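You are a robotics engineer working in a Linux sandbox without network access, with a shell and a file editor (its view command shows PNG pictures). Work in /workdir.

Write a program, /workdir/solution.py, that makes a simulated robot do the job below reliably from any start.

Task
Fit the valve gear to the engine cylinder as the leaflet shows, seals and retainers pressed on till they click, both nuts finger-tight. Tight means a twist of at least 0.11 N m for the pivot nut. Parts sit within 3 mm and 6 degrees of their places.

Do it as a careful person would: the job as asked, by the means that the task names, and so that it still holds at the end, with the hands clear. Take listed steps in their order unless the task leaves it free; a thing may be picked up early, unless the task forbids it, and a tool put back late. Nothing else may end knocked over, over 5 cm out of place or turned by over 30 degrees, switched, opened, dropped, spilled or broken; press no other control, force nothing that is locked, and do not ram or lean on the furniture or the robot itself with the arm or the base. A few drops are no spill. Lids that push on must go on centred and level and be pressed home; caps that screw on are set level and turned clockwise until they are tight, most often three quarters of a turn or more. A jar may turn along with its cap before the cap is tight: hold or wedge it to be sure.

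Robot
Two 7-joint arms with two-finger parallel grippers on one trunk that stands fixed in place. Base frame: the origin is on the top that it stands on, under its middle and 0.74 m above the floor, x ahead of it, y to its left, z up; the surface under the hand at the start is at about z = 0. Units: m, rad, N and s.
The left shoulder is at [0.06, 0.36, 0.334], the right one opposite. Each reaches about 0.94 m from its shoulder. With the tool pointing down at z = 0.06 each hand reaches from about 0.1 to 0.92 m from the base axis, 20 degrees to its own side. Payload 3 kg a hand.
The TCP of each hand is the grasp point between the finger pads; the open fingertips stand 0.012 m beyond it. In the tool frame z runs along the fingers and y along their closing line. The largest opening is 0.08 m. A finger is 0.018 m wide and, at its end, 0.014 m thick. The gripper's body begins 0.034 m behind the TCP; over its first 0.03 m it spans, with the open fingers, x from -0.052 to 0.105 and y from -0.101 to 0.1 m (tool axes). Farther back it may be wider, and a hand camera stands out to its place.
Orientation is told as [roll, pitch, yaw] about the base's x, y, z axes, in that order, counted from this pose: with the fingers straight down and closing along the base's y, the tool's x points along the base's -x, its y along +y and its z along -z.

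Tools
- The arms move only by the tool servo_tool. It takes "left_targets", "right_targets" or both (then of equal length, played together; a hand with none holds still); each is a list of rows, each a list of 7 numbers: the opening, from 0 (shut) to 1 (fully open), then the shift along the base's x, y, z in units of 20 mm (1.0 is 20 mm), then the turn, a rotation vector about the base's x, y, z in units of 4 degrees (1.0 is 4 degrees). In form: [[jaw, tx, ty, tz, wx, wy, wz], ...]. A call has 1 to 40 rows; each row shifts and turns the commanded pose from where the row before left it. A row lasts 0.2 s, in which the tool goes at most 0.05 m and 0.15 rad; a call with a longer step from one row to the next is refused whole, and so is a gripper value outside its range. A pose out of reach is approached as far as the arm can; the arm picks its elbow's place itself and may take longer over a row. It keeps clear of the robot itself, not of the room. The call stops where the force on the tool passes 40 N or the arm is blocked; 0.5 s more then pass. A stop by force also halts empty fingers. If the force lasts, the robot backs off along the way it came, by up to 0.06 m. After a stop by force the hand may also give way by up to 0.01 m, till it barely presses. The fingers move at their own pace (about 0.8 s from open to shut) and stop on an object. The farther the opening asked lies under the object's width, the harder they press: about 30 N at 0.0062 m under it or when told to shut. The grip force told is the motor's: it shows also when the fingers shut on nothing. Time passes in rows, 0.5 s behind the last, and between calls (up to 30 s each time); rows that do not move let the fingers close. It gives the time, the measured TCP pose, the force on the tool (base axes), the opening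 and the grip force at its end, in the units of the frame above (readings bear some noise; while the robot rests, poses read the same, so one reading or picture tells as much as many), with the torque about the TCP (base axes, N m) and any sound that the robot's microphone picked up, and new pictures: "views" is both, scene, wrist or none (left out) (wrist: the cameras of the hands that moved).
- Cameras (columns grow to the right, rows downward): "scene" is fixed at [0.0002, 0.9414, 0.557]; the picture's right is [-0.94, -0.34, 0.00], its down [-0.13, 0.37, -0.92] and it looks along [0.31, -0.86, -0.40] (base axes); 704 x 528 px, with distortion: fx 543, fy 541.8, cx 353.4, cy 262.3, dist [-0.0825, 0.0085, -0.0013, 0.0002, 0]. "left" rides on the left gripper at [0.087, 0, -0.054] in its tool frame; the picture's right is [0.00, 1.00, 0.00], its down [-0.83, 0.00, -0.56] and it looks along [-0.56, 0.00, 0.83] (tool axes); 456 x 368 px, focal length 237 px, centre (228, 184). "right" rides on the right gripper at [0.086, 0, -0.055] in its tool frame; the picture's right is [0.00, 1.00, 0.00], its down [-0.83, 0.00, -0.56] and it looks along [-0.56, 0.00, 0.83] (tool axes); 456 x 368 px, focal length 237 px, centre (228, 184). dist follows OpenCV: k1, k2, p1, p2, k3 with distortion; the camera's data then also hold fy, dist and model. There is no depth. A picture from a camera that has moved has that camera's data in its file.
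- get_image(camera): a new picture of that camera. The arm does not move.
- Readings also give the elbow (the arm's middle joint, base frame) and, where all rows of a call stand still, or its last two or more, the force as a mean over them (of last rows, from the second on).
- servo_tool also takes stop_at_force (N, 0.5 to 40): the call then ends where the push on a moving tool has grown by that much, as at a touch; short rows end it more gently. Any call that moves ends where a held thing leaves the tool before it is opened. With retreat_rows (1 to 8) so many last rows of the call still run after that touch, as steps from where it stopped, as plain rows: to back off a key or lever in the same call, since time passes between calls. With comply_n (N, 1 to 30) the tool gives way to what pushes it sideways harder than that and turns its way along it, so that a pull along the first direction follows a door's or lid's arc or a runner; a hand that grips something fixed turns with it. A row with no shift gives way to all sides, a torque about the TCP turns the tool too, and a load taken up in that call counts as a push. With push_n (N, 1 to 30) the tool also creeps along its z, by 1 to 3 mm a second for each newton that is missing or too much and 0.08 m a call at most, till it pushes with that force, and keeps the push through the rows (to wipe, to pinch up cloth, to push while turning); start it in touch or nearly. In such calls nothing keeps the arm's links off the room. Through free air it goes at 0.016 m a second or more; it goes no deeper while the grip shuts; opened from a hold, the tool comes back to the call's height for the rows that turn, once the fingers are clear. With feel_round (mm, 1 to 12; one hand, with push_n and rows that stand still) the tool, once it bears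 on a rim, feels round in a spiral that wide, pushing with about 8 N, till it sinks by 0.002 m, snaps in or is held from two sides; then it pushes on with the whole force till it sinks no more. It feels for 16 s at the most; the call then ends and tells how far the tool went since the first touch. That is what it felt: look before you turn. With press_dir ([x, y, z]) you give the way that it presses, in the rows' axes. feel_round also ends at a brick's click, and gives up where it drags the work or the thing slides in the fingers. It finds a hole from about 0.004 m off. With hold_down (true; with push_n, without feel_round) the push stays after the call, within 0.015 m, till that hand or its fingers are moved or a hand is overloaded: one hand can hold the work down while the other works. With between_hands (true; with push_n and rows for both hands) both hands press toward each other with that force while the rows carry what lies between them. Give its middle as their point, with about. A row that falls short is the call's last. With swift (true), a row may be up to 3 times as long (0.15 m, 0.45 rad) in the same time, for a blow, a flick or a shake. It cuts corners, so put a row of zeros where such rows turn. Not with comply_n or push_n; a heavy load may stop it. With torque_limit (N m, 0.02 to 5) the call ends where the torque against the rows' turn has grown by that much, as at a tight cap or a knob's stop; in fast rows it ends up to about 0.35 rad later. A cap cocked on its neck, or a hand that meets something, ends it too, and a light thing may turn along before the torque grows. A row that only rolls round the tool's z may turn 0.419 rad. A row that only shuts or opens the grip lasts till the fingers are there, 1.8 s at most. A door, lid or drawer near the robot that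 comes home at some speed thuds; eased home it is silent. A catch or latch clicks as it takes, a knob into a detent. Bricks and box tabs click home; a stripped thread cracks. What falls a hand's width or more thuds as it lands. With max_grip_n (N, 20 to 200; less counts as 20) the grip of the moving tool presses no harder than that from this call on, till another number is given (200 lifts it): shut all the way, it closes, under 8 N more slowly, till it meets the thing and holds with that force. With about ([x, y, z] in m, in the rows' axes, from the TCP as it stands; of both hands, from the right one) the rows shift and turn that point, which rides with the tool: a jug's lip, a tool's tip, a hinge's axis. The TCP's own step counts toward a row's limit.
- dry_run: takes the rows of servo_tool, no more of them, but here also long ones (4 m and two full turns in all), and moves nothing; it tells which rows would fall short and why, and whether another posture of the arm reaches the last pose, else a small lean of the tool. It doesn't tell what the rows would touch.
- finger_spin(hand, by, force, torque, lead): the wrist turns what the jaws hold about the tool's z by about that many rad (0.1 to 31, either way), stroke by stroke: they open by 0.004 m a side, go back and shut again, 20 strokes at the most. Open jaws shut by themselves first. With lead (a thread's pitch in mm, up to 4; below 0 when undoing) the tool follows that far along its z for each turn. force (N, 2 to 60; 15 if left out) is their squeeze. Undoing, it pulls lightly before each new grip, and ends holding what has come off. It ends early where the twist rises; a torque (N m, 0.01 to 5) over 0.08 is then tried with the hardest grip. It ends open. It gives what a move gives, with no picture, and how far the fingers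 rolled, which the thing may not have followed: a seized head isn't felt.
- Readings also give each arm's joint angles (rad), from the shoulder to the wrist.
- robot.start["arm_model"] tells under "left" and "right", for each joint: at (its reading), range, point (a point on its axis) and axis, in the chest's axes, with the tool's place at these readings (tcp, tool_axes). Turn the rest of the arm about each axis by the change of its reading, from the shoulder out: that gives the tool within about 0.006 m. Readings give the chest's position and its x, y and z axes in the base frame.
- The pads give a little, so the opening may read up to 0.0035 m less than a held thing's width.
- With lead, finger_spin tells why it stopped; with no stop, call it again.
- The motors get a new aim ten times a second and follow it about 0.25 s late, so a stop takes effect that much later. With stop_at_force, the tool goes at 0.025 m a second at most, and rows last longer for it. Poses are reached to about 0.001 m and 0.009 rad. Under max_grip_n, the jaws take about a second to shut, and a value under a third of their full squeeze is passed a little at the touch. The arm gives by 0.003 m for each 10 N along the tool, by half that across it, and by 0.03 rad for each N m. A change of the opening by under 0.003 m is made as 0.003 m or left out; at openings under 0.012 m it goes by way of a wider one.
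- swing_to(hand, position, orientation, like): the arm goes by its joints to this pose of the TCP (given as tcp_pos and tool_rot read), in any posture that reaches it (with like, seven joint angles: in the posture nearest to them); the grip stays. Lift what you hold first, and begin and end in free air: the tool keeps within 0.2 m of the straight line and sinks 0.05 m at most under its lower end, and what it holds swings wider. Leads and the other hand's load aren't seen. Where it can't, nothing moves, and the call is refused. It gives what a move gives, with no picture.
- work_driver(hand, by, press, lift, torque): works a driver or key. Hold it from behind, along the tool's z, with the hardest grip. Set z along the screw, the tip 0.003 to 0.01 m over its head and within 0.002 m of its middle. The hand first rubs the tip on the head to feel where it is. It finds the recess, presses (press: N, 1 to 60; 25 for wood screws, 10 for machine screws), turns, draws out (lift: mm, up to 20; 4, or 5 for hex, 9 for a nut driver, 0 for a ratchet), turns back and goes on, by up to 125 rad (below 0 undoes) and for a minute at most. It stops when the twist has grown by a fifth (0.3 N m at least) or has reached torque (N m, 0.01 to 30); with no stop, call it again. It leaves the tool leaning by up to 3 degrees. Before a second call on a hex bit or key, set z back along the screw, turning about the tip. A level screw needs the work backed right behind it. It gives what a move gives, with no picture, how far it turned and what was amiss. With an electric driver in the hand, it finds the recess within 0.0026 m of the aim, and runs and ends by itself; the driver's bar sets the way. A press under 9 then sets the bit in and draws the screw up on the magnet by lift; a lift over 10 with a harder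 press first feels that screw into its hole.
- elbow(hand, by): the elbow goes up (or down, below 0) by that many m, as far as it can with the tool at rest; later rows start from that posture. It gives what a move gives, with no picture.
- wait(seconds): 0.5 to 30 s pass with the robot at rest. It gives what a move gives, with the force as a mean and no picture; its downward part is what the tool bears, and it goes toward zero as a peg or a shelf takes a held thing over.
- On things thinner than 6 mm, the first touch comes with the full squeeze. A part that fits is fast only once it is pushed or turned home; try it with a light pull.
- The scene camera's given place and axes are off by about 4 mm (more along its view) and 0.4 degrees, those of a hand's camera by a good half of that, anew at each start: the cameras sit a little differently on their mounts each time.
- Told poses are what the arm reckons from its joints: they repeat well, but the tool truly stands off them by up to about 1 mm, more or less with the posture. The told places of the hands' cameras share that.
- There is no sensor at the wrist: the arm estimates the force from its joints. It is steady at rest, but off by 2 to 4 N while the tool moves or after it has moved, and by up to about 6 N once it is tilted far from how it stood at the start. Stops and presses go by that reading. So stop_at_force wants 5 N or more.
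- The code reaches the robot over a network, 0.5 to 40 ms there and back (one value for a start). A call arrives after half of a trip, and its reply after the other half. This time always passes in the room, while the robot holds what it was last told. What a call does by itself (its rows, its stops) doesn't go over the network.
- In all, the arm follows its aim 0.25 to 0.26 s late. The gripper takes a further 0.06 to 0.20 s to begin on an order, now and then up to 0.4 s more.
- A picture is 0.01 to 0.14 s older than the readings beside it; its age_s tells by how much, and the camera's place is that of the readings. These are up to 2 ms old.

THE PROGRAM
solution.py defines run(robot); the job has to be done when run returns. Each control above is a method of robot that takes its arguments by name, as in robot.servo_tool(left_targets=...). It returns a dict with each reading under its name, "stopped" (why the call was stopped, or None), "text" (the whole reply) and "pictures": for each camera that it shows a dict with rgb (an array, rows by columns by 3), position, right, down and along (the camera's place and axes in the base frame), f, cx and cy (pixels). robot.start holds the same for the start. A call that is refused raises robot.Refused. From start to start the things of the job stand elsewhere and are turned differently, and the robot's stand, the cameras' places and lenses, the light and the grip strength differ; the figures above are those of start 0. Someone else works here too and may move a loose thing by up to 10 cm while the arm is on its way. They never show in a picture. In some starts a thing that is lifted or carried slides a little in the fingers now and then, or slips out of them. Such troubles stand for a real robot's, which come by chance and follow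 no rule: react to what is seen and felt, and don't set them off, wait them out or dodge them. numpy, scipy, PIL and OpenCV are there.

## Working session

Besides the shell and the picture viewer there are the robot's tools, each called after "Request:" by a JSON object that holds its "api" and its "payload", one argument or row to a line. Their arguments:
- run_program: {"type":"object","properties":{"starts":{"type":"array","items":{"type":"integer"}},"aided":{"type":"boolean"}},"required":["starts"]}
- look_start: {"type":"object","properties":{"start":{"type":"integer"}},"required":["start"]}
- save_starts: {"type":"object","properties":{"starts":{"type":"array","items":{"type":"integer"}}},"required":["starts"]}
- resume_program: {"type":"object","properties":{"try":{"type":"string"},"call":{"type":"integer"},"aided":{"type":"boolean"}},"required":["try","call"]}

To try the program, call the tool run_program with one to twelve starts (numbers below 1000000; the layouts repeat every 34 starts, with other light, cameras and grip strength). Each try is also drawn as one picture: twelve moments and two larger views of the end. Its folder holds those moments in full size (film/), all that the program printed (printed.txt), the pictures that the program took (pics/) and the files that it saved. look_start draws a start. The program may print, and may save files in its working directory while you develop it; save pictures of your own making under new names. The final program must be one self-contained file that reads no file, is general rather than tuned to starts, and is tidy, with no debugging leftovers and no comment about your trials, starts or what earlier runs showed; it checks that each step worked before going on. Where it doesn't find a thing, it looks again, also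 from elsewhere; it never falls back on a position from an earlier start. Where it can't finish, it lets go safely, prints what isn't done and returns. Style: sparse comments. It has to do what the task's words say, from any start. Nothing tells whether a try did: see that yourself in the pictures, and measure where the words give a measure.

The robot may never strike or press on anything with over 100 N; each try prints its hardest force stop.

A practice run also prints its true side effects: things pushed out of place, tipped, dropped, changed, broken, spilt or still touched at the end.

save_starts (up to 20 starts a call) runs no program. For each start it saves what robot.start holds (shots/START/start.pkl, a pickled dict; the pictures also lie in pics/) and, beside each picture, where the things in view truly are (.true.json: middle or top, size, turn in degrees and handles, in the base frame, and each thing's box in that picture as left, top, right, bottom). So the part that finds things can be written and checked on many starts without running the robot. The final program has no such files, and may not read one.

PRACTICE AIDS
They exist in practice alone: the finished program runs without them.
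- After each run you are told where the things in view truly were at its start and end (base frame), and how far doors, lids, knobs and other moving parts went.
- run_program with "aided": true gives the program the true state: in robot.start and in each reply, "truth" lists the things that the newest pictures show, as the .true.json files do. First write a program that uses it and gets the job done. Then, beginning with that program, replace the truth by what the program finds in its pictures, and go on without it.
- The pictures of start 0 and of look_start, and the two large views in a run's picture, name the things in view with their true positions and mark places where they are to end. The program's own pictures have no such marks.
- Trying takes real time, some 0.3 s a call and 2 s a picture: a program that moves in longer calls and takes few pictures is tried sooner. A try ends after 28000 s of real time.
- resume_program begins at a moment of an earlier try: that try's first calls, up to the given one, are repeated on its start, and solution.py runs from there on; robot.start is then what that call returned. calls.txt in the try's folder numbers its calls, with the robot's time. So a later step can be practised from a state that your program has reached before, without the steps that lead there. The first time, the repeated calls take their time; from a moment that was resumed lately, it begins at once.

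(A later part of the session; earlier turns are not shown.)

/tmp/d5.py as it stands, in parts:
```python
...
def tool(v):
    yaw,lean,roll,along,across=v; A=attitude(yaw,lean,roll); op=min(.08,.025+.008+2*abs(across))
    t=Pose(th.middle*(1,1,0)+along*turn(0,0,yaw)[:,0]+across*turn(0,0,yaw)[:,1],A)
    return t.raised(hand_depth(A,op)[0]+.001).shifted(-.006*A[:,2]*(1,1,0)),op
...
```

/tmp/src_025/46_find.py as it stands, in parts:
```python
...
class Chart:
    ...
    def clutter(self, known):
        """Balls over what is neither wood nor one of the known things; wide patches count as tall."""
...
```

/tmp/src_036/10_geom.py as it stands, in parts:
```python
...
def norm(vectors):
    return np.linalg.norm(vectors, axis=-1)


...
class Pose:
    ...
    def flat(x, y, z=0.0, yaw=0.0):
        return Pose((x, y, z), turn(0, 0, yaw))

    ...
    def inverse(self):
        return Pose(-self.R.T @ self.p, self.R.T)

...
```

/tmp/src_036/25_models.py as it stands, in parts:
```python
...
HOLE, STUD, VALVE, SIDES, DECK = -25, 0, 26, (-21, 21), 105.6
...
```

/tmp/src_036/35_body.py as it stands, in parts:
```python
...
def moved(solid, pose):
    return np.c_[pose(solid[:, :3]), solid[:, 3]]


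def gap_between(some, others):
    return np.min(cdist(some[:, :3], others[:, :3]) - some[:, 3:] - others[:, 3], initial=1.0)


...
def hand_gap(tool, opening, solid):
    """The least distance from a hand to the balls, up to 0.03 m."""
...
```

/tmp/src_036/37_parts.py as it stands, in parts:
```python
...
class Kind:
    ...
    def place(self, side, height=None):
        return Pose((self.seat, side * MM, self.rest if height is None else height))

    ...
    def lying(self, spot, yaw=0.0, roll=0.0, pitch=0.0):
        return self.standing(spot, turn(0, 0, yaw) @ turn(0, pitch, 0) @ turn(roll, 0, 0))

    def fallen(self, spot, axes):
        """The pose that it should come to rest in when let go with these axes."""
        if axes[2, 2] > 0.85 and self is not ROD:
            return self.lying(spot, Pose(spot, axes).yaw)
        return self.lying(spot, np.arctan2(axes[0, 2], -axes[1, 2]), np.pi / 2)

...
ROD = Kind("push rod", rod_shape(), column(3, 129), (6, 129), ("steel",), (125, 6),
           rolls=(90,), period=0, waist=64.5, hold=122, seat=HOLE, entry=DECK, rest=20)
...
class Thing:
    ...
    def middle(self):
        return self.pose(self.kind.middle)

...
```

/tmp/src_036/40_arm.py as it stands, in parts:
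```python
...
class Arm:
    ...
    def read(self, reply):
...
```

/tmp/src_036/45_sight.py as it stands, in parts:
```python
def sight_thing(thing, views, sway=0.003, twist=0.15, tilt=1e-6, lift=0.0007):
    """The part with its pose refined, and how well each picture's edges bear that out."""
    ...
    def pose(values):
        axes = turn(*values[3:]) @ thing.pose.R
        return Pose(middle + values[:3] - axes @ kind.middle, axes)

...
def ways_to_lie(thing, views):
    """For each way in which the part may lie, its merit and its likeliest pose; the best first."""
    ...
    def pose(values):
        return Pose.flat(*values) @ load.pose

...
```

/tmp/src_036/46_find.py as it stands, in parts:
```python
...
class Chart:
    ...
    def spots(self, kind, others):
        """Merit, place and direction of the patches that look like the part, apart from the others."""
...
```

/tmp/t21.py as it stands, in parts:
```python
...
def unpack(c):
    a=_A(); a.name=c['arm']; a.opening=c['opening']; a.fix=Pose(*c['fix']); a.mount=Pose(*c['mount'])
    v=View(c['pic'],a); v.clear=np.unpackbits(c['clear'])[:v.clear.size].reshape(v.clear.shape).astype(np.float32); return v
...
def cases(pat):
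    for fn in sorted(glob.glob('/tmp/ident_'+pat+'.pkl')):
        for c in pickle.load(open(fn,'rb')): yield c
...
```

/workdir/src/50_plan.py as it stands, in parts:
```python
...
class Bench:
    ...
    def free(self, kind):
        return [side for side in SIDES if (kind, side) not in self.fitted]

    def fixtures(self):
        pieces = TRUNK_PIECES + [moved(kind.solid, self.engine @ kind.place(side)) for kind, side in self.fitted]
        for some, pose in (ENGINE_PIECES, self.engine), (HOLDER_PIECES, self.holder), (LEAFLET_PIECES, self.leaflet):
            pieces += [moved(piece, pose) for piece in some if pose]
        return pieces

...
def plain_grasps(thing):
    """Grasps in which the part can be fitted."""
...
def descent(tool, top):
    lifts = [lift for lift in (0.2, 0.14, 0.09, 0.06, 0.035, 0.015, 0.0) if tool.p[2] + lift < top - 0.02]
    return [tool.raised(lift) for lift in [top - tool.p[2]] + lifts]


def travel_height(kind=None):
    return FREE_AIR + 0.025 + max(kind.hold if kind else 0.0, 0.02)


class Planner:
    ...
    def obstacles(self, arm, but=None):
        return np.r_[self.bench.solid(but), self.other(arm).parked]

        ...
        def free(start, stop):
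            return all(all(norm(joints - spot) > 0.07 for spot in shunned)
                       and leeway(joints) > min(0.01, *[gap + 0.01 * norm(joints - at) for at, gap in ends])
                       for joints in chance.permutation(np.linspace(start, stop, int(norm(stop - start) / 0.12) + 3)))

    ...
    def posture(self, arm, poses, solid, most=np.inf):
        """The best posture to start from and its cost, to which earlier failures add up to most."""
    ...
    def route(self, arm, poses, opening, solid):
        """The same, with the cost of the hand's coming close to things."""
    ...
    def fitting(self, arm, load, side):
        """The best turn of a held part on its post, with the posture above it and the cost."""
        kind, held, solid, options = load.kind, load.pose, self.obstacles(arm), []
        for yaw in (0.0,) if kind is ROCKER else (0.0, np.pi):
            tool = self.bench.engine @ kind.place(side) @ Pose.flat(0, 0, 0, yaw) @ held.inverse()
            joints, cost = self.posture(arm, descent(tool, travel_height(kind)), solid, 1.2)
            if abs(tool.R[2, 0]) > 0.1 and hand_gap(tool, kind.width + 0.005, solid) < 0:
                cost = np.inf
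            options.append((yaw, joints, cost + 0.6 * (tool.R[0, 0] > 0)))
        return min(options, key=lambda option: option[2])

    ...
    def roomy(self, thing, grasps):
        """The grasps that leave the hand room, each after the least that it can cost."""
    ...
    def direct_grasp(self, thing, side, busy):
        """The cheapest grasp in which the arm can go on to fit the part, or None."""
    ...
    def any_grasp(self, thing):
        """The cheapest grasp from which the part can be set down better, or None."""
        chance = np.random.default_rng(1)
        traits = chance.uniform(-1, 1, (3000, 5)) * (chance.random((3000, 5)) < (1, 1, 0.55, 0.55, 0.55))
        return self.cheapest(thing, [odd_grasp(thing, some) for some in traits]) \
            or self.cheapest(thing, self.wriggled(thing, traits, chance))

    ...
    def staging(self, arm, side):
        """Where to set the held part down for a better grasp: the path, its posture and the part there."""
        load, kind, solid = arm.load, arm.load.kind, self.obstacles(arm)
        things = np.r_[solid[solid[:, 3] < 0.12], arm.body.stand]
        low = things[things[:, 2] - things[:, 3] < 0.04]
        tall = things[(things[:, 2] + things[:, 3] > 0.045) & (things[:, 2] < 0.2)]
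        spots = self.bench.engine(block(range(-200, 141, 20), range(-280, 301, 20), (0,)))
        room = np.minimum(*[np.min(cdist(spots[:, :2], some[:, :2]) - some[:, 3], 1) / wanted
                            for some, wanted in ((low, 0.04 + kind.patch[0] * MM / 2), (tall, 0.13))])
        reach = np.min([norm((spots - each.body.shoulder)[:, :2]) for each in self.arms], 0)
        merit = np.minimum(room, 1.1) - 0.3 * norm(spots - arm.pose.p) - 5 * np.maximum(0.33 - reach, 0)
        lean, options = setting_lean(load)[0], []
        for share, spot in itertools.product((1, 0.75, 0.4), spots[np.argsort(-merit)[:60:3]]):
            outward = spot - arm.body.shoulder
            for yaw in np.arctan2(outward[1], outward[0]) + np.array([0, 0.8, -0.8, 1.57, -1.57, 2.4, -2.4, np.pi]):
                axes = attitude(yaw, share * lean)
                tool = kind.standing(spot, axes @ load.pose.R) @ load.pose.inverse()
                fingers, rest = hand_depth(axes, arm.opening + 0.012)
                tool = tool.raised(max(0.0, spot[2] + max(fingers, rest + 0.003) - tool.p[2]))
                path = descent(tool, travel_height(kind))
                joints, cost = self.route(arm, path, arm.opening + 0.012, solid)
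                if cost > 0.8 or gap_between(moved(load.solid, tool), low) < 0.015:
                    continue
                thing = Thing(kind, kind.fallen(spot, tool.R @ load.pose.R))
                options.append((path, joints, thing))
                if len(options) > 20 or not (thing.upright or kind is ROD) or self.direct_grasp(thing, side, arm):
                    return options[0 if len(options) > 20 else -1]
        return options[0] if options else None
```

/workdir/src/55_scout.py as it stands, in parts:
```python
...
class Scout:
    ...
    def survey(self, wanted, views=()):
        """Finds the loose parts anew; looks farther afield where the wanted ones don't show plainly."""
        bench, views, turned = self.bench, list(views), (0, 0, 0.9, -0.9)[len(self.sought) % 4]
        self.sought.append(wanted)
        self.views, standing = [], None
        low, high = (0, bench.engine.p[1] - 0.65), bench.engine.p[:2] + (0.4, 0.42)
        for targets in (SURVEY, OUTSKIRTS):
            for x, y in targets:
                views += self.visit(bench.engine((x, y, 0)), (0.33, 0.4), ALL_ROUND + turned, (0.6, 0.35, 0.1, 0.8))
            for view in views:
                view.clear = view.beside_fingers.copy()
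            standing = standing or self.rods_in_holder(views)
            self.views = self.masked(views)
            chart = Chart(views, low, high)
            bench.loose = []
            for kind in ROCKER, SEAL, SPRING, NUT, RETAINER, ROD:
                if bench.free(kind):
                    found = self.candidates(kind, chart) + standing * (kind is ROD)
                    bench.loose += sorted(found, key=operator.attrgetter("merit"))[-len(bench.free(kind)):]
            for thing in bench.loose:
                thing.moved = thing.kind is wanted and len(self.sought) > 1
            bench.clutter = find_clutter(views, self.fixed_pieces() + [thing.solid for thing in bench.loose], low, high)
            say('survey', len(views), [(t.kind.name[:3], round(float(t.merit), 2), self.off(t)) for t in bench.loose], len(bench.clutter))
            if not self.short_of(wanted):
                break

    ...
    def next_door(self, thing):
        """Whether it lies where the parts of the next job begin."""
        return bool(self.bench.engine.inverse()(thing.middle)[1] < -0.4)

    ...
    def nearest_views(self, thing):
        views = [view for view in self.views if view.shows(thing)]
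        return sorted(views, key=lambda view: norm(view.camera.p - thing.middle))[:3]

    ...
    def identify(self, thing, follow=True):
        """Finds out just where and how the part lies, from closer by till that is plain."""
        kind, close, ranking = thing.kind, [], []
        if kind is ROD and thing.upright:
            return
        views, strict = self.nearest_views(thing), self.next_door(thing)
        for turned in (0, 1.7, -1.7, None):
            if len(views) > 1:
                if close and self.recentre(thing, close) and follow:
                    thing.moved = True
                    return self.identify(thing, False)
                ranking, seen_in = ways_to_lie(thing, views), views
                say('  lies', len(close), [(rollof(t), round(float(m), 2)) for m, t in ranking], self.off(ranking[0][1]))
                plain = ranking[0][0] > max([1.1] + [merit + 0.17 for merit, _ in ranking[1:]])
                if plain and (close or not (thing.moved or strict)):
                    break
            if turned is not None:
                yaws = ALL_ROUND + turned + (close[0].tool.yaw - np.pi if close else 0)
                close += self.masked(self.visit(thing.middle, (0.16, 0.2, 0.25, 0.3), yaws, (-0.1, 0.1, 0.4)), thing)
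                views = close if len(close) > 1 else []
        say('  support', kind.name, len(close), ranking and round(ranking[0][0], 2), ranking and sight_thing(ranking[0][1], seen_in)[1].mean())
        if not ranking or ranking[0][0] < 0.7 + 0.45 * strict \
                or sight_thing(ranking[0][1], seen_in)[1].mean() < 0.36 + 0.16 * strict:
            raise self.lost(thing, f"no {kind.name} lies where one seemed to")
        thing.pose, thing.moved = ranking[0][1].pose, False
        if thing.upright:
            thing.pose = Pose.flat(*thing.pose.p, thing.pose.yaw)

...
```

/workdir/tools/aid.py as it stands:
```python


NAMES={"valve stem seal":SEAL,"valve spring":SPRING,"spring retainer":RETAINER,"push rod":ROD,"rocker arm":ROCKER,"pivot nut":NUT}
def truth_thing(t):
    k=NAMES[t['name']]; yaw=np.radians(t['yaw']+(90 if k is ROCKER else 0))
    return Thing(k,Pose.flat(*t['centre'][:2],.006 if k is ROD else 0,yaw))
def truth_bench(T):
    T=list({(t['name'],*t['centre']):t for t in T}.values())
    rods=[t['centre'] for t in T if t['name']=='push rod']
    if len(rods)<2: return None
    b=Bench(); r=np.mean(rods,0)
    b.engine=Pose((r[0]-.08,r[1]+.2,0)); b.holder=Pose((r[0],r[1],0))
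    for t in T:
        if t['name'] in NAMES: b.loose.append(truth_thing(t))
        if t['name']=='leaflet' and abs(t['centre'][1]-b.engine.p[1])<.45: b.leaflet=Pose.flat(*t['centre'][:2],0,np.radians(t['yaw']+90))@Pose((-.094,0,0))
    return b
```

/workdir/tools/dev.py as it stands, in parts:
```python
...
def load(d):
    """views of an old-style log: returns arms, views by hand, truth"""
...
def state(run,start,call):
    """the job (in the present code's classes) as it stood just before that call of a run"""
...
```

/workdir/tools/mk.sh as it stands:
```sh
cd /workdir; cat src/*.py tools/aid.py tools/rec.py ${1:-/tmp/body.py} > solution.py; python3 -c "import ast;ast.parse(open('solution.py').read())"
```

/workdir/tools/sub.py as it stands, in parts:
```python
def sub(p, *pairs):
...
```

```bash
cd /workdir; pkill -f xargs; pkill -f ident.py; rm -rf /tmp/src_037; cp -r src /tmp/src_037; python3 - <<'E'
exec(open('tools/sub.py').read())
sub('src/55_scout.py',
("thing.moved = thing.kind is wanted and len(self.sought) > 1","thing.moved = thing.kind is wanted and wanted is not ROD and len(self.sought) > 1"),
('''        """Finds out just where and how the part lies, from closer by till that is plain."""
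''','''        """Finds out just where and how the part lies, from closer by till that is plain.

        A rod is long and shows best from afar.
        """
'''),
('''        views, strict = self.nearest_views(thing), self.next_door(thing)
''','''        views, strict = self.nearest_views(thing), self.next_door(thing)
        least = 1.15 if strict else 0.58 if kind is ROD else 0.7
'''),
('''                plain = ranking[0][0] > max([1.1] + [merit + 0.17 for merit, _ in ranking[1:]])
''','''                enough = least if kind is ROD and not close else 1.1
                plain = ranking[0][0] > max([enough] + [merit + 0.17 for merit, _ in ranking[1:]])
'''),
('''        if not ranking or ranking[0][0] < 0.7 + 0.45 * strict \\
                or sight_thing(ranking[0][1], seen_in)[1].mean() < 0.36 + 0.16 * strict:
''','''        if not ranking or ranking[0][0] < least or sight_thing(ranking[0][1], seen_in)[1].mean() < 0.36 + 0.16 * strict:
'''))
sub('src/50_plan.py',
('''        for share, spot in itertools.product((1, 0.75, 0.4), spots[np.argsort(-merit)[:60:3]]):''',
 '''        for share, spot in itertools.product((1, 0.75, 0.4), spots[np.argsort(-merit)[:120:3]]):'''),
('''                path = descent(tool, travel_height(kind))
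                joints, cost = self.route(arm, path, arm.opening + 0.012, solid)
                if cost > 0.8 or gap_between(moved(load.solid, tool), low) < 0.015:
                    continue
                thing = Thing(kind, kind.fallen(spot, tool.R @ load.pose.R))
                options.append((path, joints, thing))
''','''                thing = Thing(kind, kind.fallen(spot, tool.R @ load.pose.R))
                if gap_between(moved(load.solid, tool), low) < 0.015 \\
                        or options and kind is ROD and not self.roomy(thing, plain_grasps(thing)):
                    continue
                path = descent(tool, travel_height(kind))
                joints, cost = self.route(arm, path, arm.opening + 0.012, solid)
                if cost > 0.8:
                    continue
                options.append((path, joints, thing))
'''))
E
grep -n "staged\|get_image" runs/037_start239/calls.txt | head -0; cat > /tmp/t22.py <<'E'
exec(open('/workdir/tools/dev.py').read())
import time
job=state(37,239,int(sys.argv[1])); E=job.bench.engine.p
arm=job.busy; print(arm.name, arm.load and arm.load.kind.name, arm.pose.p)
t=time.time(); r=job.planner.staging(arm,21); print(round(time.time()-t,1),r[2].middle,r[2].pose.R[:,2],job.planner.direct_grasp(r[2],21,arm) is not None)
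E
sed -n 280,296p runs/037_start239/calls.txt | tr '\n' ';'
```

```text
280 480.6 s servo_tool;281 483.2 s servo_tool;282 483.2 s get_image;283 485.1 s servo_tool;284 486.6 s servo_tool;285 486.6 s get_image;286 488.5 s servo_tool;287 489.8 s servo_tool;288 489.9 s get_image;289 491.1 s servo_tool;290 491.1 s get_image;291 494.9 s servo_tool;292 500.4 s swing_to;293 500.5 s dry_run;294 512.9 s servo_tool;295 515.0 s servo_tool;296 515.9 s servo_tool;
```

```bash
cd /workdir; export OMP_NUM_THREADS=1; python3 /tmp/t22.py 291 & python3 /tmp/t22.py 359; wait; grep -n get_image runs/037_start239/calls.txt | awk '$1+0>340' | head -12 | tr '\n' ';'
```

```text
MEM 321 CPU 54
right push rod [0.36 0.22 0.33]
3.8 [0.4  0.38 0.  ] [-0.92 -0.39  0.  ] False
MEM 324 CPU 66
left None [0.4  0.38 0.33]
347:347 631.0 s get_image;356:356 652.7 s get_image;364:364 669.7 s get_image;367:367 673.1 s get_image;370:370 676.3 s get_image;372:372 677.6 s get_image;384:384 715.4 s get_image;393:393 735.6 s get_image;402:402 758.0 s get_image;410:410 774.6 s get_image;413:413 778.0 s get_image;416:416 781.4 s get_image;Traceback (most recent call last):
  File "/tmp/t22.py", line 5, in <module>
    t=time.time(); r=job.planner.staging(arm,21); print(round(time.time()-t,1),r[2].middle,r[2].pose.R[:,2],job.planner.direct_grasp(r[2],21,arm) is not None)
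                     ~~~~~~~~~~~~~~~~~~~^^^^^^^^
  File "src", line 1447, in staging
AttributeError: 'NoneType' object has no attribute 'kind'
```

```bash
cd /workdir; cat > /tmp/t22.py <<'E'
exec(open('/workdir/tools/dev.py').read())
import time
job=state(37,239,291); E=job.bench.engine.p; P=job.planner
arm=job.busy
dg=P.direct_grasp
def spy(thing,side,busy):
    out=[]
    for b,g in P.roomy(thing,plain_grasps(thing)):
        for a in job.arms:
            out.append('%s b%.1f f%.1f r%.1f'%(a.name[0],b,P.fitting(a,g.load,side)[2],P.route(a,descent(g.tool,travel_height(ROD)),g.opening,P.obstacles(a,thing))[1]))
    print(thing.middle[:2],thing.pose.R[:2,2],out); return dg(thing,side,busy)
P.direct_grasp=spy
r=P.staging(arm,21)
E
OMP_NUM_THREADS=1 python3 /tmp/t22.py | cut -c1-220
```

```text
[0.4  0.38] [-0.92 -0.39] ['l b0.1 finf rinf', 'r b0.1 finf rinf']
[0.4  0.38] [-0.42 -0.91] ['l b0.0 finf r0.6', 'r b0.0 finf rinf', 'l b0.1 finf r0.7', 'r b0.1 finf rinf']
[0.38 0.36] [-0.92 -0.4 ] ['l b0.4 finf rinf', 'r b0.4 finf rinf']
[0.38 0.36] [-0.41 -0.91] ['l b-0.0 finf r0.0', 'r b-0.0 finf rinf', 'l b-0.0 finf r0.0', 'r b-0.0 finf rinf']
[ 0.2  -0.08] [-0.33  0.95] ['l b0.2 finf r0.2', 'r b0.2 finf rinf', 'l b0.6 finf r2.6', 'r b0.6 finf rinf']
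[0.36 0.38] [-0.9  -0.43] ['l b1.5 finf r1.6', 'r b1.5 finf rinf']
[0.36 0.38] [-0.38 -0.93] ['l b-0.0 finf r0.0', 'r b-0.0 finf rinf', 'l b-0.0 finf r0.0', 'r b-0.0 finf rinf', 'l b0.0 finf r0.8', 'r b0.0 finf rinf', 'l b0.0 finf r0.9', 'r b0.0 finf rinf']
[ 0.22 -0.08] [-0.27  0.96] ['l b-0.0 finf r0.0', 'r b-0.0 finf rinf', 'l b-0.0 finf r2.0', 'r b-0.0 finf rinf']
[ 0.2 -0.1] [-0.3   0.95] ['l b-0.0 finf r0.0', 'r b-0.0 finf rinf', 'l b0.2 finf r2.2', 'r b0.2 finf rinf']
[ 0.2 -0.1] [0.96 0.27] ['l b1.8 finf rinf', 'r b1.8 finf rinf', 'l b1.8 finf rinf', 'r b1.8 finf rinf']
[0.42 0.36] [-0.93 -0.36] ['l b0.1 finf rinf', 'r b0.1 finf rinf', 'l b0.1 finf rinf', 'r b0.1 finf rinf']
[0.42 0.36] [-0.45 -0.89] ['l b0.2 finf r0.6', 'r b0.2 finf rinf']
[0.42 0.32] [-0.88  0.47] ['l b0.1 finf rinf', 'r b0.1 finf rinf', 'l b0.1 finf rinf', 'r b0.1 finf rinf']
[0.42 0.32] [ 0.88 -0.47] ['l b0.1 finf rinf', 'r b0.1 finf rinf', 'l b0.1 finf rinf', 'r b0.1 finf rinf']
[ 0.2  -0.12] [-0.27  0.96] ['l b1.9 finf r3.9', 'r b1.9 finf rinf']
[ 0.2  -0.12] [0.97 0.24] ['l b0.4 finf r0.5', 'r b0.4 finf r0.5', 'l b0.6 finf r0.7', 'r b0.6 finf r0.7', 'l b1.9 finf rinf', 'r b1.9 finf rinf']
[ 0.2  -0.12] [-0.86  0.51] ['l b-0.1 finf r0.0', 'r b-0.1 finf r0.3', 'l b0.0 finf r0.1', 'r b0.0 finf r0.3']
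[0.34 0.38] [-0.89 -0.45] ['l b-0.1 finf r0.0', 'r b-0.1 finf rinf', 'l b0.1 finf r0.2', 'r b0.1 finf rinf']
[0.34 0.38] [-0.36 -0.93] ['l b-0.0 finf r0.0', 'r b-0.0 finf rinf', 'l b-0.0 finf r0.0', 'r b-0.0 finf rinf', 'l b0.0 finf r0.9', 'r b0.0 finf rinf', 'l b0.0 finf r1.0', 'r b0.0 finf rinf']
[0.4 0.3] [-0.89  0.46] ['l b0.1 finf rinf', 'r b0.1 finf rinf']
```

```bash
cd /workdir; cat > /tmp/t22.py <<'E'
exec(open('/workdir/tools/dev.py').read())
import time
job=state(37,239,291); E=job.bench.engine.p; P=job.planner
th=Thing(ROD,ROD.lying(np.array([.36,.38,0]),np.arctan2(-.93,-.38)+np.pi/2,np.pi/2))
print(job.bench.clutter[norm(job.bench.clutter[:,:2]-E[:2])<.2].round(3).tolist()[:40])
for b,g in P.roomy(th,plain_grasps(th))[:2]:
  for arm in job.arms:
    solid=P.obstacles(arm)
    for side in SIDES:
      for yaw in (0,np.pi):
        tool=job.bench.engine@ROD.place(side)@Pose.flat(0,0,0,yaw)@g.load.pose.inverse()
        gaps=np.array([hand_gap(tool,ROD.width+.005,s[None]) for s in solid]); k=gaps.argmin()
        print(arm.name,side,round(yaw,1),'lean %.2f'%np.arcsin(tool.R[2,0]),(tool.p-E).round(3),P.posture(arm,descent(tool,travel_height(ROD)),solid,1.2)[1],round(gaps[k],4),(solid[k]-np.r_[E,0]).round(3))
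E
OMP_NUM_THREADS=1 python3 /tmp/t22.py | cut -c1-420
```

```text
[[0.43, 0.11, 0.004, 0.002], [0.43, 0.11, 0.018, 0.002], [0.43, 0.11, 0.032, 0.002], [0.43, 0.11, 0.046, 0.002], [0.43, 0.11, 0.06, 0.002], [0.43, 0.11, 0.074, 0.002], [0.43, 0.11, 0.088, 0.002], [0.43, 0.11, 0.102, 0.002], [0.43, 0.11, 0.116, 0.002], [0.43, 0.11, 0.13, 0.002], [0.43, 0.11, 0.144, 0.002], [0.43, 0.11, 0.158, 0.002], [0.43, 0.12, 0.004, 0.002], [0.43, 0.12, 0.018, 0.002], [0.43, 0.12, 0.032, 0.002]]
left -21 0 lean -0.77 [-0.04 -0.02  0.14] inf 0.0025 [-0.03 -0.02  0.14  0.  ]
left -21 3.1 lean -0.77 [-0.01 -0.02  0.14] 0.004857322509970046 0.0007 [ 0.   -0.02  0.14  0.01]
left 21 0 lean -0.77 [-0.04  0.02  0.14] inf 0.0169 [-0.03 -0.02  0.15  0.  ]
left 21 3.1 lean -0.77 [-0.01  0.02  0.14] 0.008211258329500875 -0.0054 [0.09 0.03 0.13 0.  ]
right -21 0 lean -0.77 [-0.04 -0.02  0.14] inf 0.0025 [-0.03 -0.02  0.14  0.  ]
right -21 3.1 lean -0.77 [-0.01 -0.02  0.14] 0.009686478149715145 0.0007 [ 0.   -0.02  0.14  0.01]
right 21 0 lean -0.77 [-0.04  0.02  0.14] inf 0.0169 [-0.03 -0.02  0.15  0.  ]
right 21 3.1 lean -0.77 [-0.01  0.02  0.14] 0.01596071733775009 -0.0054 [0.09 0.03 0.13 0.  ]
left -21 0 lean -0.67 [-0.04 -0.02  0.14] 0.7638392726480648 0.0027 [-0.03 -0.02  0.14  0.  ]
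left -21 3.1 lean -0.67 [-0.01 -0.02  0.14] 0.006136520326428167 0.0003 [ 0.   -0.02  0.14  0.01]
left 21 0 lean -0.67 [-0.04  0.02  0.14] inf 0.0168 [-0.03 -0.02  0.15  0.  ]
left 21 3.1 lean -0.67 [-0.01  0.02  0.14] 0.009380488984613352 -0.0029 [0.09 0.03 0.14 0.  ]
right -21 0 lean -0.67 [-0.04 -0.02  0.14] inf 0.0027 [-0.03 -0.02  0.14  0.  ]
right -21 3.1 lean -0.67 [-0.01 -0.02  0.14] 0.008530807751769119 0.0003 [ 0.   -0.02  0.14  0.01]
right 21 0 lean -0.67 [-0.04  0.02  0.14] inf 0.0168 [-0.03 -0.02  0.15  0.  ]
right 21 3.1 lean -0.67 [-0.01  0.02  0.14] 0.014666467920032962 -0.0029 [0.09 0.03 0.14 0.  ]
```

```bash
cd /workdir; python3 - <<'E'
exec(open('tools/sub.py').read())
sub('src/50_plan.py',
("hand_gap(tool, kind.width + 0.005, solid) < 0:","hand_gap(tool, kind.width + 0.005, np.vstack(self.bench.fixtures())) < 0:"))
E
cat > /tmp/t22.py <<'E'
exec(open('/workdir/tools/dev.py').read())
import time
job=state(37,239,291); arm=job.busy
t=time.time(); r=job.planner.staging(arm,21); print(round(time.time()-t,1),r[2].middle,r[2].pose.R[:,2],job.planner.direct_grasp(r[2],21,arm) is not None)
for s,c in ((233,272),(233,393),(236,140),(231,430),(237,247)):
    job=state(37,s,c); E=job.bench.engine.p
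    exec(open('/tmp/t21.py').read().split('\n',1)[1].split('if __name__')[0])
    case=[x for x in cases('037_start%d'%s) if x['i']==c][0]
    th=min([t for t in job.bench.loose if t.kind is ROD],key=lambda t:norm(t.pose.p-case['pose'][0]))
    th.pose=ways_to_lie(th,[unpack(v) for v in case['far']])[0][1].pose
    t=time.time(); g=job.planner.direct_grasp(th,job.bench.free(ROD)[0],job.busy) or job.planner.any_grasp(th)
    print(s,c,(th.middle-E).round(3),th.pose.R[:,2],round(time.time()-t),'s',g and (g.arm.name,g.direct,(g.tool.p-E).round(3),'lean %.2f'%np.arcsin(g.tool.R[2,0]),'open',g.opening,'cost %.2f'%g.cost,'middle in hand',g.load.middle.round(3)),flush=True)
E
OMP_NUM_THREADS=1 timeout 570 python3 /tmp/t22.py | cut -c1-260
```

```text
MEM 394 CPU 43
0.6 [0.4  0.38 0.  ] [-0.42 -0.91  0.  ] True
233 272 [ 0.09 -0.11  0.02] [-0.    0.96 -0.3 ] 2 s ('left', False, array([ 0.09, -0.11,  0.03]), 'lean 0.00', 'open', np.float64(0.019), 'cost 0.00', 'middle in hand', array([0.  , 0.  , 0.01]))
MEM 427 CPU 74
233 393 [ 0.09 -0.11  0.03] [-0.    0.93 -0.37] 2 s ('left', False, array([ 0.09, -0.11,  0.03]), 'lean 0.00', 'open', np.float64(0.019), 'cost 0.00', 'middle in hand', array([0.  , 0.  , 0.01]))
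MEM 395 CPU 26
236 140 [ 0.07 -0.11  0.03] [ 0.17  0.93 -0.31] 2 s ('right', False, array([ 0.07, -0.11,  0.03]), 'lean -0.25', 'open', np.float64(0.019), 'cost 0.00', 'middle in hand', array([0.  , 0.  , 0.01]))
MEM 427 CPU 98
231 430 [ 0.07 -0.24  0.04] [0.18 0.98 0.01] 0 s ('right', True, array([ 0.06, -0.3 ,  0.05]), 'lean 0.80', 'open', np.float64(0.019), 'cost 0.00', 'middle in hand', array([0.03, 0.  , 0.05]))
MEM 330 CPU 38
237 247 [ 0.03 -0.1   0.  ] [-0.97  0.23 -0.  ] 1 s ('left', False, array([ 0.07, -0.1 ,  0.01]), 'lean 0.18', 'open', np.float64(0.019), 'cost 1.54', 'middle in hand', array([ 0.04, -0.  ,  0.02]))
```

```bash
cd /workdir; tail -25 /tmp/drop.py; sh tools/mk.sh /tmp/drop.py; du -sh runs; df -h /workdir | tail -1
```

```text
        if arm.reaches(between(arm.aim,goal)) and hand_gap(goal,.08,job.bench.solid())>.01: arm.move(goal)
        arm.shaft=[]; arm.let_go(.012); arm.play([arm.aim]*5)
        say('DROPPED',thing.kind.name,arm.pose.p)
        raise Slip('dropped on purpose')
    Job.pick=new_pick
    return run

_fp=Job.fit_pair
Job.fit_pair=lambda job,kind: _fp(job,kind) if kind is ROD else None



def rollof(t): return int(round(np.degrees(np.arctan2(t.pose.R[2,1],t.pose.R[2,2]))))
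def _off(job,th):
    T=[t for t in (job.arms[0].robot.truth or []) if NAMES.get(t['name']) is th.kind]
    if not T: return ''
    t=min(T,key=lambda t:norm(t['centre']-th.middle)); return 'T%s/%d'%(np.round((th.middle-t['centre'])*1000).astype(int).tolist(),t['tilt'])
Scout.off=_off
_run=drops(1.0)
def run(robot):
    robot=Recorder(robot)
    try: _run(robot)
    except Exception:
        import traceback; say(traceback.format_exc()); print('CRASH')
    finally: robot.save()
13G	runs
/dev/vda        252G   15G   67G  19% /
```

Request:
{"api": "run_program", "payload": {
  "starts": [231,233,236,237,241,242,243,244],
  "aided": true
}}

```text
start 231: the program ran to its end; ended at 518 s after 324 calls; force stops 0; side effects: none; picture: runs/038_start231/film.png
truly, at the start (base frame, m): valve spring middle [0.354, 0.208, 0.017], turned 29.0 degrees; push rod middle [0.42, -0.096, 0.071], turned -90.0 degrees; rocker arm middle [0.461, -0.018, 0.007], turned 19.0 degrees; valve spring middle [0.44, 0.278, 0.017], turned 33.0 degrees; push rod middle [0.42, -0.144, 0.071], turned -90.0 degrees; rocker arm middle [0.409, -0.283, 0.007], turned -161.0 degrees; valve stem seal middle [0.239, -0.035, 0.006], turned -20.0 degrees; spring retainer middle [0.241, 0.014, 0.005], turned -79.0 degrees; valve stem seal middle [0.336, 0.282, 0.006], turned -14.0 degrees; spring retainer middle [0.208, 0.354, 0.005], turned -58.0 degrees; pivot nut middle [0.283, -0.075, 0.008], turned -113.0 degrees; leaflet middle [0.625, 0.192, 0.133], turned -88.0 degrees
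truly, at the end (base frame, m): valve spring middle [0.354, 0.208, 0.017], turned 29.0 degrees; push rod middle [0.315, 0.101, 0.085], turned 165.0 degrees; rocker arm middle [0.461, -0.018, 0.007], turned 19.0 degrees; valve spring middle [0.44, 0.278, 0.017], turned 33.0 degrees; push rod middle [0.315, 0.059, 0.085], turned -90.0 degrees; rocker arm middle [0.409, -0.284, 0.007], turned -161.0 degrees; valve stem seal middle [0.239, -0.035, 0.006], turned -20.0 degrees; spring retainer middle [0.241, 0.014, 0.005], turned -79.0 degrees; valve stem seal middle [0.336, 0.282, 0.006], turned -14.0 degrees; spring retainer middle [0.208, 0.354, 0.005], turned -58.0 degrees; pivot nut middle [0.283, -0.075, 0.008], turned -113.0 degrees; gear cover middle [0.395, -0.85, 0.023], turned -90.0 degrees; cluster gear middle [0.265, -0.81, 0.016], turned -90.0 degrees; leaflet middle [0.624, -0.65, 0.133], turned -90.0 degrees; gear case middle [0.295, -0.65, 0.036], turned -90.0 degrees
Not done: 2 x seal
Not done: 2 x spring
Not done: 2 x retainer
Not done: 2 x rocker arm
Not done: 2 x nut

start 233: the program ran to its end; ended at 613 s after 392 calls; force stops 0; side effects: none; picture: runs/038_start233/film.png
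truly, at the start (base frame, m): valve spring middle [0.325, 0.369, 0.017], turned -176.0 degrees; push rod middle [0.37, -0.046, 0.071], turned -90.0 degrees; rocker arm middle [0.432, -0.148, 0.007], turned -165.0 degrees; push rod middle [0.37, -0.094, 0.071], turned -90.0 degrees; rocker arm middle [0.118, -0.043, 0.007], turned 133.0 degrees; valve stem seal middle [0.259, 0.251, 0.006], turned 164.0 degrees; spring retainer middle [0.425, 0.174, 0.005], turned 148.0 degrees; pivot nut middle [0.179, -0.086, 0.008], turned -7.0 degrees; valve stem seal middle [0.378, 0.251, 0.006], turned 91.0 degrees; spring retainer middle [0.418, 0.075, 0.005], turned 102.0 degrees; pivot nut middle [0.524, -0.047, 0.008], turned -62.0 degrees; leaflet middle [0.564, 0.274, 0.133], turned -90.0 degrees
truly, at the end (base frame, m): valve spring middle [0.325, 0.369, 0.017], turned -176.0 degrees; push rod middle [0.265, 0.151, 0.085], turned -45.0 degrees; rocker arm middle [0.432, -0.148, 0.007], turned -165.0 degrees; push rod middle [0.265, 0.109, 0.085], turned -135.0 degrees; rocker arm middle [0.118, -0.043, 0.007], turned 133.0 degrees; valve stem seal middle [0.259, 0.251, 0.006], turned 164.0 degrees; spring retainer middle [0.425, 0.174, 0.005], turned 148.0 degrees; pivot nut middle [0.179, -0.086, 0.008], turned -7.0 degrees; spring retainer middle [0.418, 0.075, 0.005], turned 102.0 degrees; pivot nut middle [0.524, -0.047, 0.008], turned -62.0 degrees; gear cover middle [0.345, -0.8, 0.023], turned -90.0 degrees; leaflet middle [0.574, -0.6, 0.133], turned -90.0 degrees; gear case middle [0.245, -0.6, 0.036], turned -90.0 degrees
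Not done: 2 x seal
Not done: 2 x spring
Not done: 2 x retainer
Not done: 2 x rocker arm
Not done: 2 x nut

start 236: the program ran to its end; ended at 596 s after 364 calls; force stops 0; side effects: none; picture: runs/038_start236/film.png
truly, at the start (base frame, m): valve spring middle [0.161, 0.191, 0.017], turned -106.0 degrees; push rod middle [0.42, -0.046, 0.071], turned -90.0 degrees; rocker arm middle [0.308, -0.162, 0.007], turned 166.0 degrees; valve spring middle [0.238, 0.21, 0.017], turned -79.0 degrees; push rod middle [0.42, -0.094, 0.071], turned -90.0 degrees; rocker arm middle [0.547, -0.073, 0.007], turned -100.0 degrees; spring retainer middle [0.219, 0.16, 0.005], turned 159.0 degrees; pivot nut middle [0.151, 0.01, 0.008], turned -73.0 degrees; valve stem seal middle [0.467, 0.373, 0.006], turned -58.0 degrees; spring retainer middle [0.479, 0.151, 0.005], turned -96.0 degrees; pivot nut middle [0.161, 0.085, 0.008], turned 131.0 degrees; leaflet middle [0.624, 0.23, 0.133], turned -90.0 degrees
truly, at the end (base frame, m): valve spring middle [0.161, 0.191, 0.017], turned -106.0 degrees; push rod middle [0.315, 0.15, 0.085], turned -166.0 degrees; rocker arm middle [0.308, -0.162, 0.007], turned 166.0 degrees; valve spring middle [0.238, 0.21, 0.017], turned -79.0 degrees; push rod middle [0.315, 0.109, 0.085], turned -136.0 degrees; rocker arm middle [0.547, -0.073, 0.007], turned -100.0 degrees; spring retainer middle [0.219, 0.16, 0.005], turned 159.0 degrees; pivot nut middle [0.151, 0.01, 0.008], turned -73.0 degrees; valve stem seal middle [0.467, 0.373, 0.006], turned -58.0 degrees; spring retainer middle [0.479, 0.151, 0.005], turned -96.0 degrees; pivot nut middle [0.161, 0.085, 0.008], turned 131.0 degrees; gear cover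 middle [0.395, -0.8, 0.023], turned -90.0 degrees; cluster gear middle [0.265, -0.76, 0.016], turned -90.0 degrees; leaflet middle [0.624, -0.6, 0.133], turned -90.0 degrees; gear case middle [0.295, -0.6, 0.036], turned -90.0 degrees
Not done: 2 x seal
Not done: 2 x spring
Not done: 2 x retainer
Not done: 2 x rocker arm
Not done: 2 x nut

start 237: the program ran to its end; ended at 455 s after 290 calls; force stops 0; side effects: none; picture: runs/038_start237/film.png
truly, at the start (base frame, m): valve spring middle [0.404, 0.364, 0.017], turned 98.0 degrees; push rod middle [0.42, -0.096, 0.071], turned -90.0 degrees; rocker arm middle [0.267, -0.058, 0.007], turned 27.0 degrees; valve spring middle [0.341, 0.299, 0.017], turned -161.0 degrees; push rod middle [0.42, -0.144, 0.071], turned -90.0 degrees; rocker arm middle [0.463, 0.11, 0.007], turned -32.0 degrees; valve stem seal middle [0.276, 0.193, 0.006], turned -164.0 degrees; spring retainer middle [0.489, -0.058, 0.005], turned -25.0 degrees; pivot nut middle [0.599, -0.043, 0.008], turned -113.0 degrees; valve stem seal middle [0.234, 0.016, 0.006], turned 106.0 degrees; spring retainer middle [0.198, 0.317, 0.005], turned 122.0 degrees; pivot nut middle [0.238, 0.094, 0.008], turned -99.0 degrees; leaflet middle [0.617, 0.21, 0.133], turned -90.0 degrees
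truly, at the end (base frame, m): valve spring middle [0.404, 0.364, 0.017], turned 98.0 degrees; push rod middle [0.315, 0.059, 0.085], turned 75.0 degrees; rocker arm middle [0.267, -0.058, 0.007], turned 27.0 degrees; valve spring middle [0.341, 0.299, 0.017], turned -161.0 degrees; push rod middle [0.315, 0.101, 0.085], turned -161.0 degrees; rocker arm middle [0.463, 0.11, 0.007], turned -32.0 degrees; valve stem seal middle [0.276, 0.193, 0.006], turned -164.0 degrees; spring retainer middle [0.489, -0.058, 0.005], turned -25.0 degrees; pivot nut middle [0.599, -0.043, 0.008], turned -113.0 degrees; valve stem seal middle [0.234, 0.016, 0.006], turned 106.0 degrees; spring retainer middle [0.198, 0.317, 0.005], turned 122.0 degrees; pivot nut middle [0.238, 0.094, 0.008], turned -99.0 degrees; gear cover middle [0.395, -0.85, 0.023], turned -90.0 degrees; cluster gear middle [0.265, -0.81, 0.016], turned -90.0 degrees; leaflet middle [0.624, -0.65, 0.133], turned -90.0 degrees; gear case middle [0.295, -0.65, 0.036], turned -90.0 degrees
Not done: 2 x seal
Not done: 2 x spring
Not done: 2 x retainer
Not done: 2 x rocker arm
Not done: 2 x nut

start 241: the program ran to its end; ended at 420 s after 255 calls; force stops 0; side effects: none; picture: runs/038_start241/film.png
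truly, at the start (base frame, m): valve spring middle [0.396, 0.286, 0.017], turned 69.0 degrees; push rod middle [0.42, -0.096, 0.071], turned -90.0 degrees; rocker arm middle [0.089, 0.046, 0.007], turned -98.0 degrees; valve spring middle [0.27, 0.288, 0.017], turned -43.0 degrees; push rod middle [0.42, -0.144, 0.071], turned -90.0 degrees; rocker arm middle [0.227, 0.187, 0.007], turned 119.0 degrees; valve stem seal middle [0.244, 0.374, 0.006], turned -169.0 degrees; spring retainer middle [0.217, 0.103, 0.005], turned 22.0 degrees; pivot nut middle [0.34, -0.294, 0.008], turned -71.0 degrees; valve stem seal middle [0.353, -0.063, 0.006], turned -17.0 degrees; spring retainer middle [0.445, 0.173, 0.005], turned -39.0 degrees; pivot nut middle [0.272, -0.271, 0.008], turned 103.0 degrees; leaflet middle [0.625, 0.19, 0.133], turned -92.0 degrees
truly, at the end (base frame, m): valve spring middle [0.396, 0.286, 0.017], turned 69.0 degrees; push rod middle [0.315, 0.059, 0.085], turned -44.0 degrees; rocker arm middle [0.089, 0.046, 0.007], turned -98.0 degrees; valve spring middle [0.27, 0.288, 0.017], turned -43.0 degrees; push rod middle [0.315, 0.101, 0.085], turned -45.0 degrees; rocker arm middle [0.227, 0.187, 0.007], turned 119.0 degrees; valve stem seal middle [0.244, 0.374, 0.006], turned -169.0 degrees; spring retainer middle [0.217, 0.103, 0.005], turned 22.0 degrees; pivot nut middle [0.34, -0.294, 0.008], turned -71.0 degrees; valve stem seal middle [0.353, -0.063, 0.006], turned -17.0 degrees; spring retainer middle [0.445, 0.173, 0.005], turned -39.0 degrees; pivot nut middle [0.272, -0.271, 0.008], turned 103.0 degrees; gear cover middle [0.395, -0.85, 0.023], turned -90.0 degrees; cluster gear middle [0.265, -0.81, 0.016], turned -90.0 degrees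; leaflet middle [0.624, -0.65, 0.133], turned -90.0 degrees; gear case middle [0.295, -0.65, 0.036], turned -90.0 degrees
Not done: 2 x seal
Not done: 2 x spring
Not done: 2 x retainer
Not done: 2 x rocker arm
Not done: 2 x nut

start 242: the program ran to its end; ended at 691 s after 378 calls; force stops 1, the hardest at 40 N; side effects: none; picture: runs/038_start242/film.png
truly, at the start (base frame, m): valve spring middle [0.254, 0.672, 0.017], turned -131.0 degrees; push rod middle [0.42, 0.204, 0.071], turned -90.0 degrees; rocker arm middle [0.324, 0.223, 0.007], turned -158.0 degrees; valve spring middle [0.419, 0.506, 0.017], turned -100.0 degrees; push rod middle [0.42, 0.156, 0.071], turned -90.0 degrees; valve stem seal middle [0.447, 0.286, 0.006], turned -157.0 degrees; spring retainer middle [0.314, 0.688, 0.005], turned -118.0 degrees; pivot nut middle [0.549, 0.161, 0.008], turned -123.0 degrees; valve stem seal middle [0.492, 0.299, 0.006], turned 30.0 degrees; spring retainer middle [0.236, 0.358, 0.005], turned 43.0 degrees; pivot nut middle [0.226, 0.302, 0.008], turned 136.0 degrees; input shaft middle [0.425, -0.075, 0.052], turned -90.0 degrees; dowel pin middle [0.372, -0.075, 0.023], turned -90.0 degrees; idler shaft middle [0.425, -0.135, 0.033], turned -90.0 degrees; leaflet middle [0.625, 0.508, 0.133], turned -88.0 degrees; dowel pin middle [0.372, -0.13, 0.023], turned -90.0 degrees
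truly, at the end (base frame, m): valve spring middle [0.254, 0.672, 0.017], turned -131.0 degrees; push rod middle [0.315, 0.401, 0.085], turned 166.0 degrees; rocker arm middle [0.324, 0.223, 0.007], turned -158.0 degrees; valve spring middle [0.419, 0.506, 0.017], turned -100.0 degrees; push rod middle [0.315, 0.359, 0.085], turned -75.0 degrees; valve stem seal middle [0.447, 0.286, 0.006], turned -157.0 degrees; spring retainer middle [0.314, 0.688, 0.005], turned -118.0 degrees; pivot nut middle [0.549, 0.161, 0.008], turned -123.0 degrees; valve stem seal middle [0.492, 0.299, 0.006], turned 30.0 degrees; spring retainer middle [0.236, 0.358, 0.005], turned 43.0 degrees; pivot nut middle [0.226, 0.302, 0.008], turned 136.0 degrees; clogged filter middle [0.29, -0.91, 0.023], turned -90.0 degrees; gear cover middle [0.395, -0.55, 0.023], turned -90.0 degrees
Not done: 2 x seal
Not done: 2 x spring
Not done: 2 x retainer
Not done: 2 x rocker arm
Not done: 2 x nut

start 243: the program ran to its end; ended at 315 s after 218 calls; force stops 0; side effects: none; picture: runs/038_start243/film.png
truly, at the start (base frame, m): valve spring middle [0.302, 0.277, 0.017], turned -40.0 degrees; push rod middle [0.42, -0.096, 0.071], turned -90.0 degrees; rocker arm middle [0.316, -0.274, 0.007], turned -55.0 degrees; valve spring middle [0.306, -0.053, 0.017], turned -47.0 degrees; push rod middle [0.42, -0.144, 0.071], turned -90.0 degrees; rocker arm middle [0.476, 0.168, 0.007], turned -46.0 degrees; valve stem seal middle [0.133, 0.145, 0.006], turned -170.0 degrees; spring retainer middle [0.37, -0.051, 0.005], turned 116.0 degrees; pivot nut middle [0.221, -0.014, 0.008], turned 1.0 degrees; valve stem seal middle [0.272, 0.395, 0.006], turned -75.0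 degrees; spring retainer middle [0.369, 0.332, 0.005], turned 71.0 degrees; pivot nut middle [0.173, -0.056, 0.008], turned -38.0 degrees; leaflet middle [0.62, 0.18, 0.133], turned -90.0 degrees
truly, at the end (base frame, m): valve spring middle [0.302, 0.277, 0.017], turned -40.0 degrees; push rod middle [0.315, 0.101, 0.085], turned -104.0 degrees; rocker arm middle [0.316, -0.274, 0.007], turned -55.0 degrees; valve spring middle [0.306, -0.053, 0.017], turned -47.0 degrees; push rod middle [0.316, 0.058, 0.085], turned -91.0 degrees; rocker arm middle [0.476, 0.168, 0.007], turned -46.0 degrees; valve stem seal middle [0.133, 0.145, 0.006], turned -170.0 degrees; spring retainer middle [0.371, -0.051, 0.005], turned 116.0 degrees; pivot nut middle [0.221, -0.014, 0.008], turned 1.0 degrees; valve stem seal middle [0.272, 0.395, 0.006], turned -75.0 degrees; spring retainer middle [0.369, 0.332, 0.005], turned 71.0 degrees; pivot nut middle [0.173, -0.056, 0.008], turned -38.0 degrees; gear cover middle [0.395, -0.85, 0.023], turned -90.0 degrees; cluster gear middle [0.265, -0.81, 0.016], turned -90.0 degrees; leaflet middle [0.624, -0.65, 0.133], turned -90.0 degrees; gear case middle [0.295, -0.65, 0.036], turned -90.0 degrees
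Not done: 2 x seal
Not done: 2 x spring
Not done: 2 x retainer
Not done: 2 x rocker arm
Not done: 2 x nut

start 244: the program ran to its end; ended at 717 s after 447 calls; force stops 0; side effects: none; picture: runs/038_start244/film.png
truly, at the start (base frame, m): valve spring middle [0.405, -0.034, 0.017], turned 51.0 degrees; push rod middle [0.42, -0.096, 0.071], turned -90.0 degrees; rocker arm middle [0.449, 0.117, 0.007], turned 38.0 degrees; valve spring middle [0.345, -0.023, 0.017], turned -68.0 degrees; push rod middle [0.42, -0.144, 0.071], turned -90.0 degrees; rocker arm middle [0.273, -0.123, 0.007], turned -116.0 degrees; valve stem seal middle [0.424, 0.265, 0.006], turned -138.0 degrees; spring retainer middle [0.196, 0.086, 0.005], turned 42.0 degrees; pivot nut middle [0.069, -0.105, 0.008], turned 54.0 degrees; valve stem seal middle [0.41, 0.188, 0.006], turned 49.0 degrees; spring retainer middle [0.386, 0.227, 0.005], turned -89.0 degrees; pivot nut middle [0.119, 0.024, 0.008], turned 161.0 degrees; leaflet middle [0.61, 0.128, 0.133], turned -85.0 degrees
truly, at the end (base frame, m): valve spring middle [0.405, -0.034, 0.017], turned 51.0 degrees; push rod middle [0.315, 0.101, 0.085], turned -105.0 degrees; rocker arm middle [0.449, 0.117, 0.007], turned 38.0 degrees; valve spring middle [0.345, -0.023, 0.017], turned -68.0 degrees; push rod middle [0.315, 0.059, 0.085], turned 16.0 degrees; rocker arm middle [0.271, -0.126, 0.007], turned -122.0 degrees; valve stem seal middle [0.424, 0.265, 0.006], turned -138.0 degrees; spring retainer middle [0.196, 0.086, 0.005], turned 42.0 degrees; pivot nut middle [0.069, -0.105, 0.008], turned 54.0 degrees; valve stem seal middle [0.41, 0.188, 0.006], turned 49.0 degrees; spring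 retainer middle [0.386, 0.227, 0.005], turned -89.0 degrees; pivot nut middle [0.119, 0.024, 0.008], turned 161.0 degrees; gear cover middle [0.395, -0.85, 0.023], turned -90.0 degrees; cluster gear middle [0.265, -0.81, 0.016], turned -90.0 degrees; leaflet middle [0.624, -0.65, 0.133], turned -90.0 degrees; gear case middle [0.295, -0.65, 0.036], turned -90.0 degrees
Not done: 2 x seal
Not done: 2 x spring
Not done: 2 x retainer
Not done: 2 x rocker arm
Not done: 2 x nut
```

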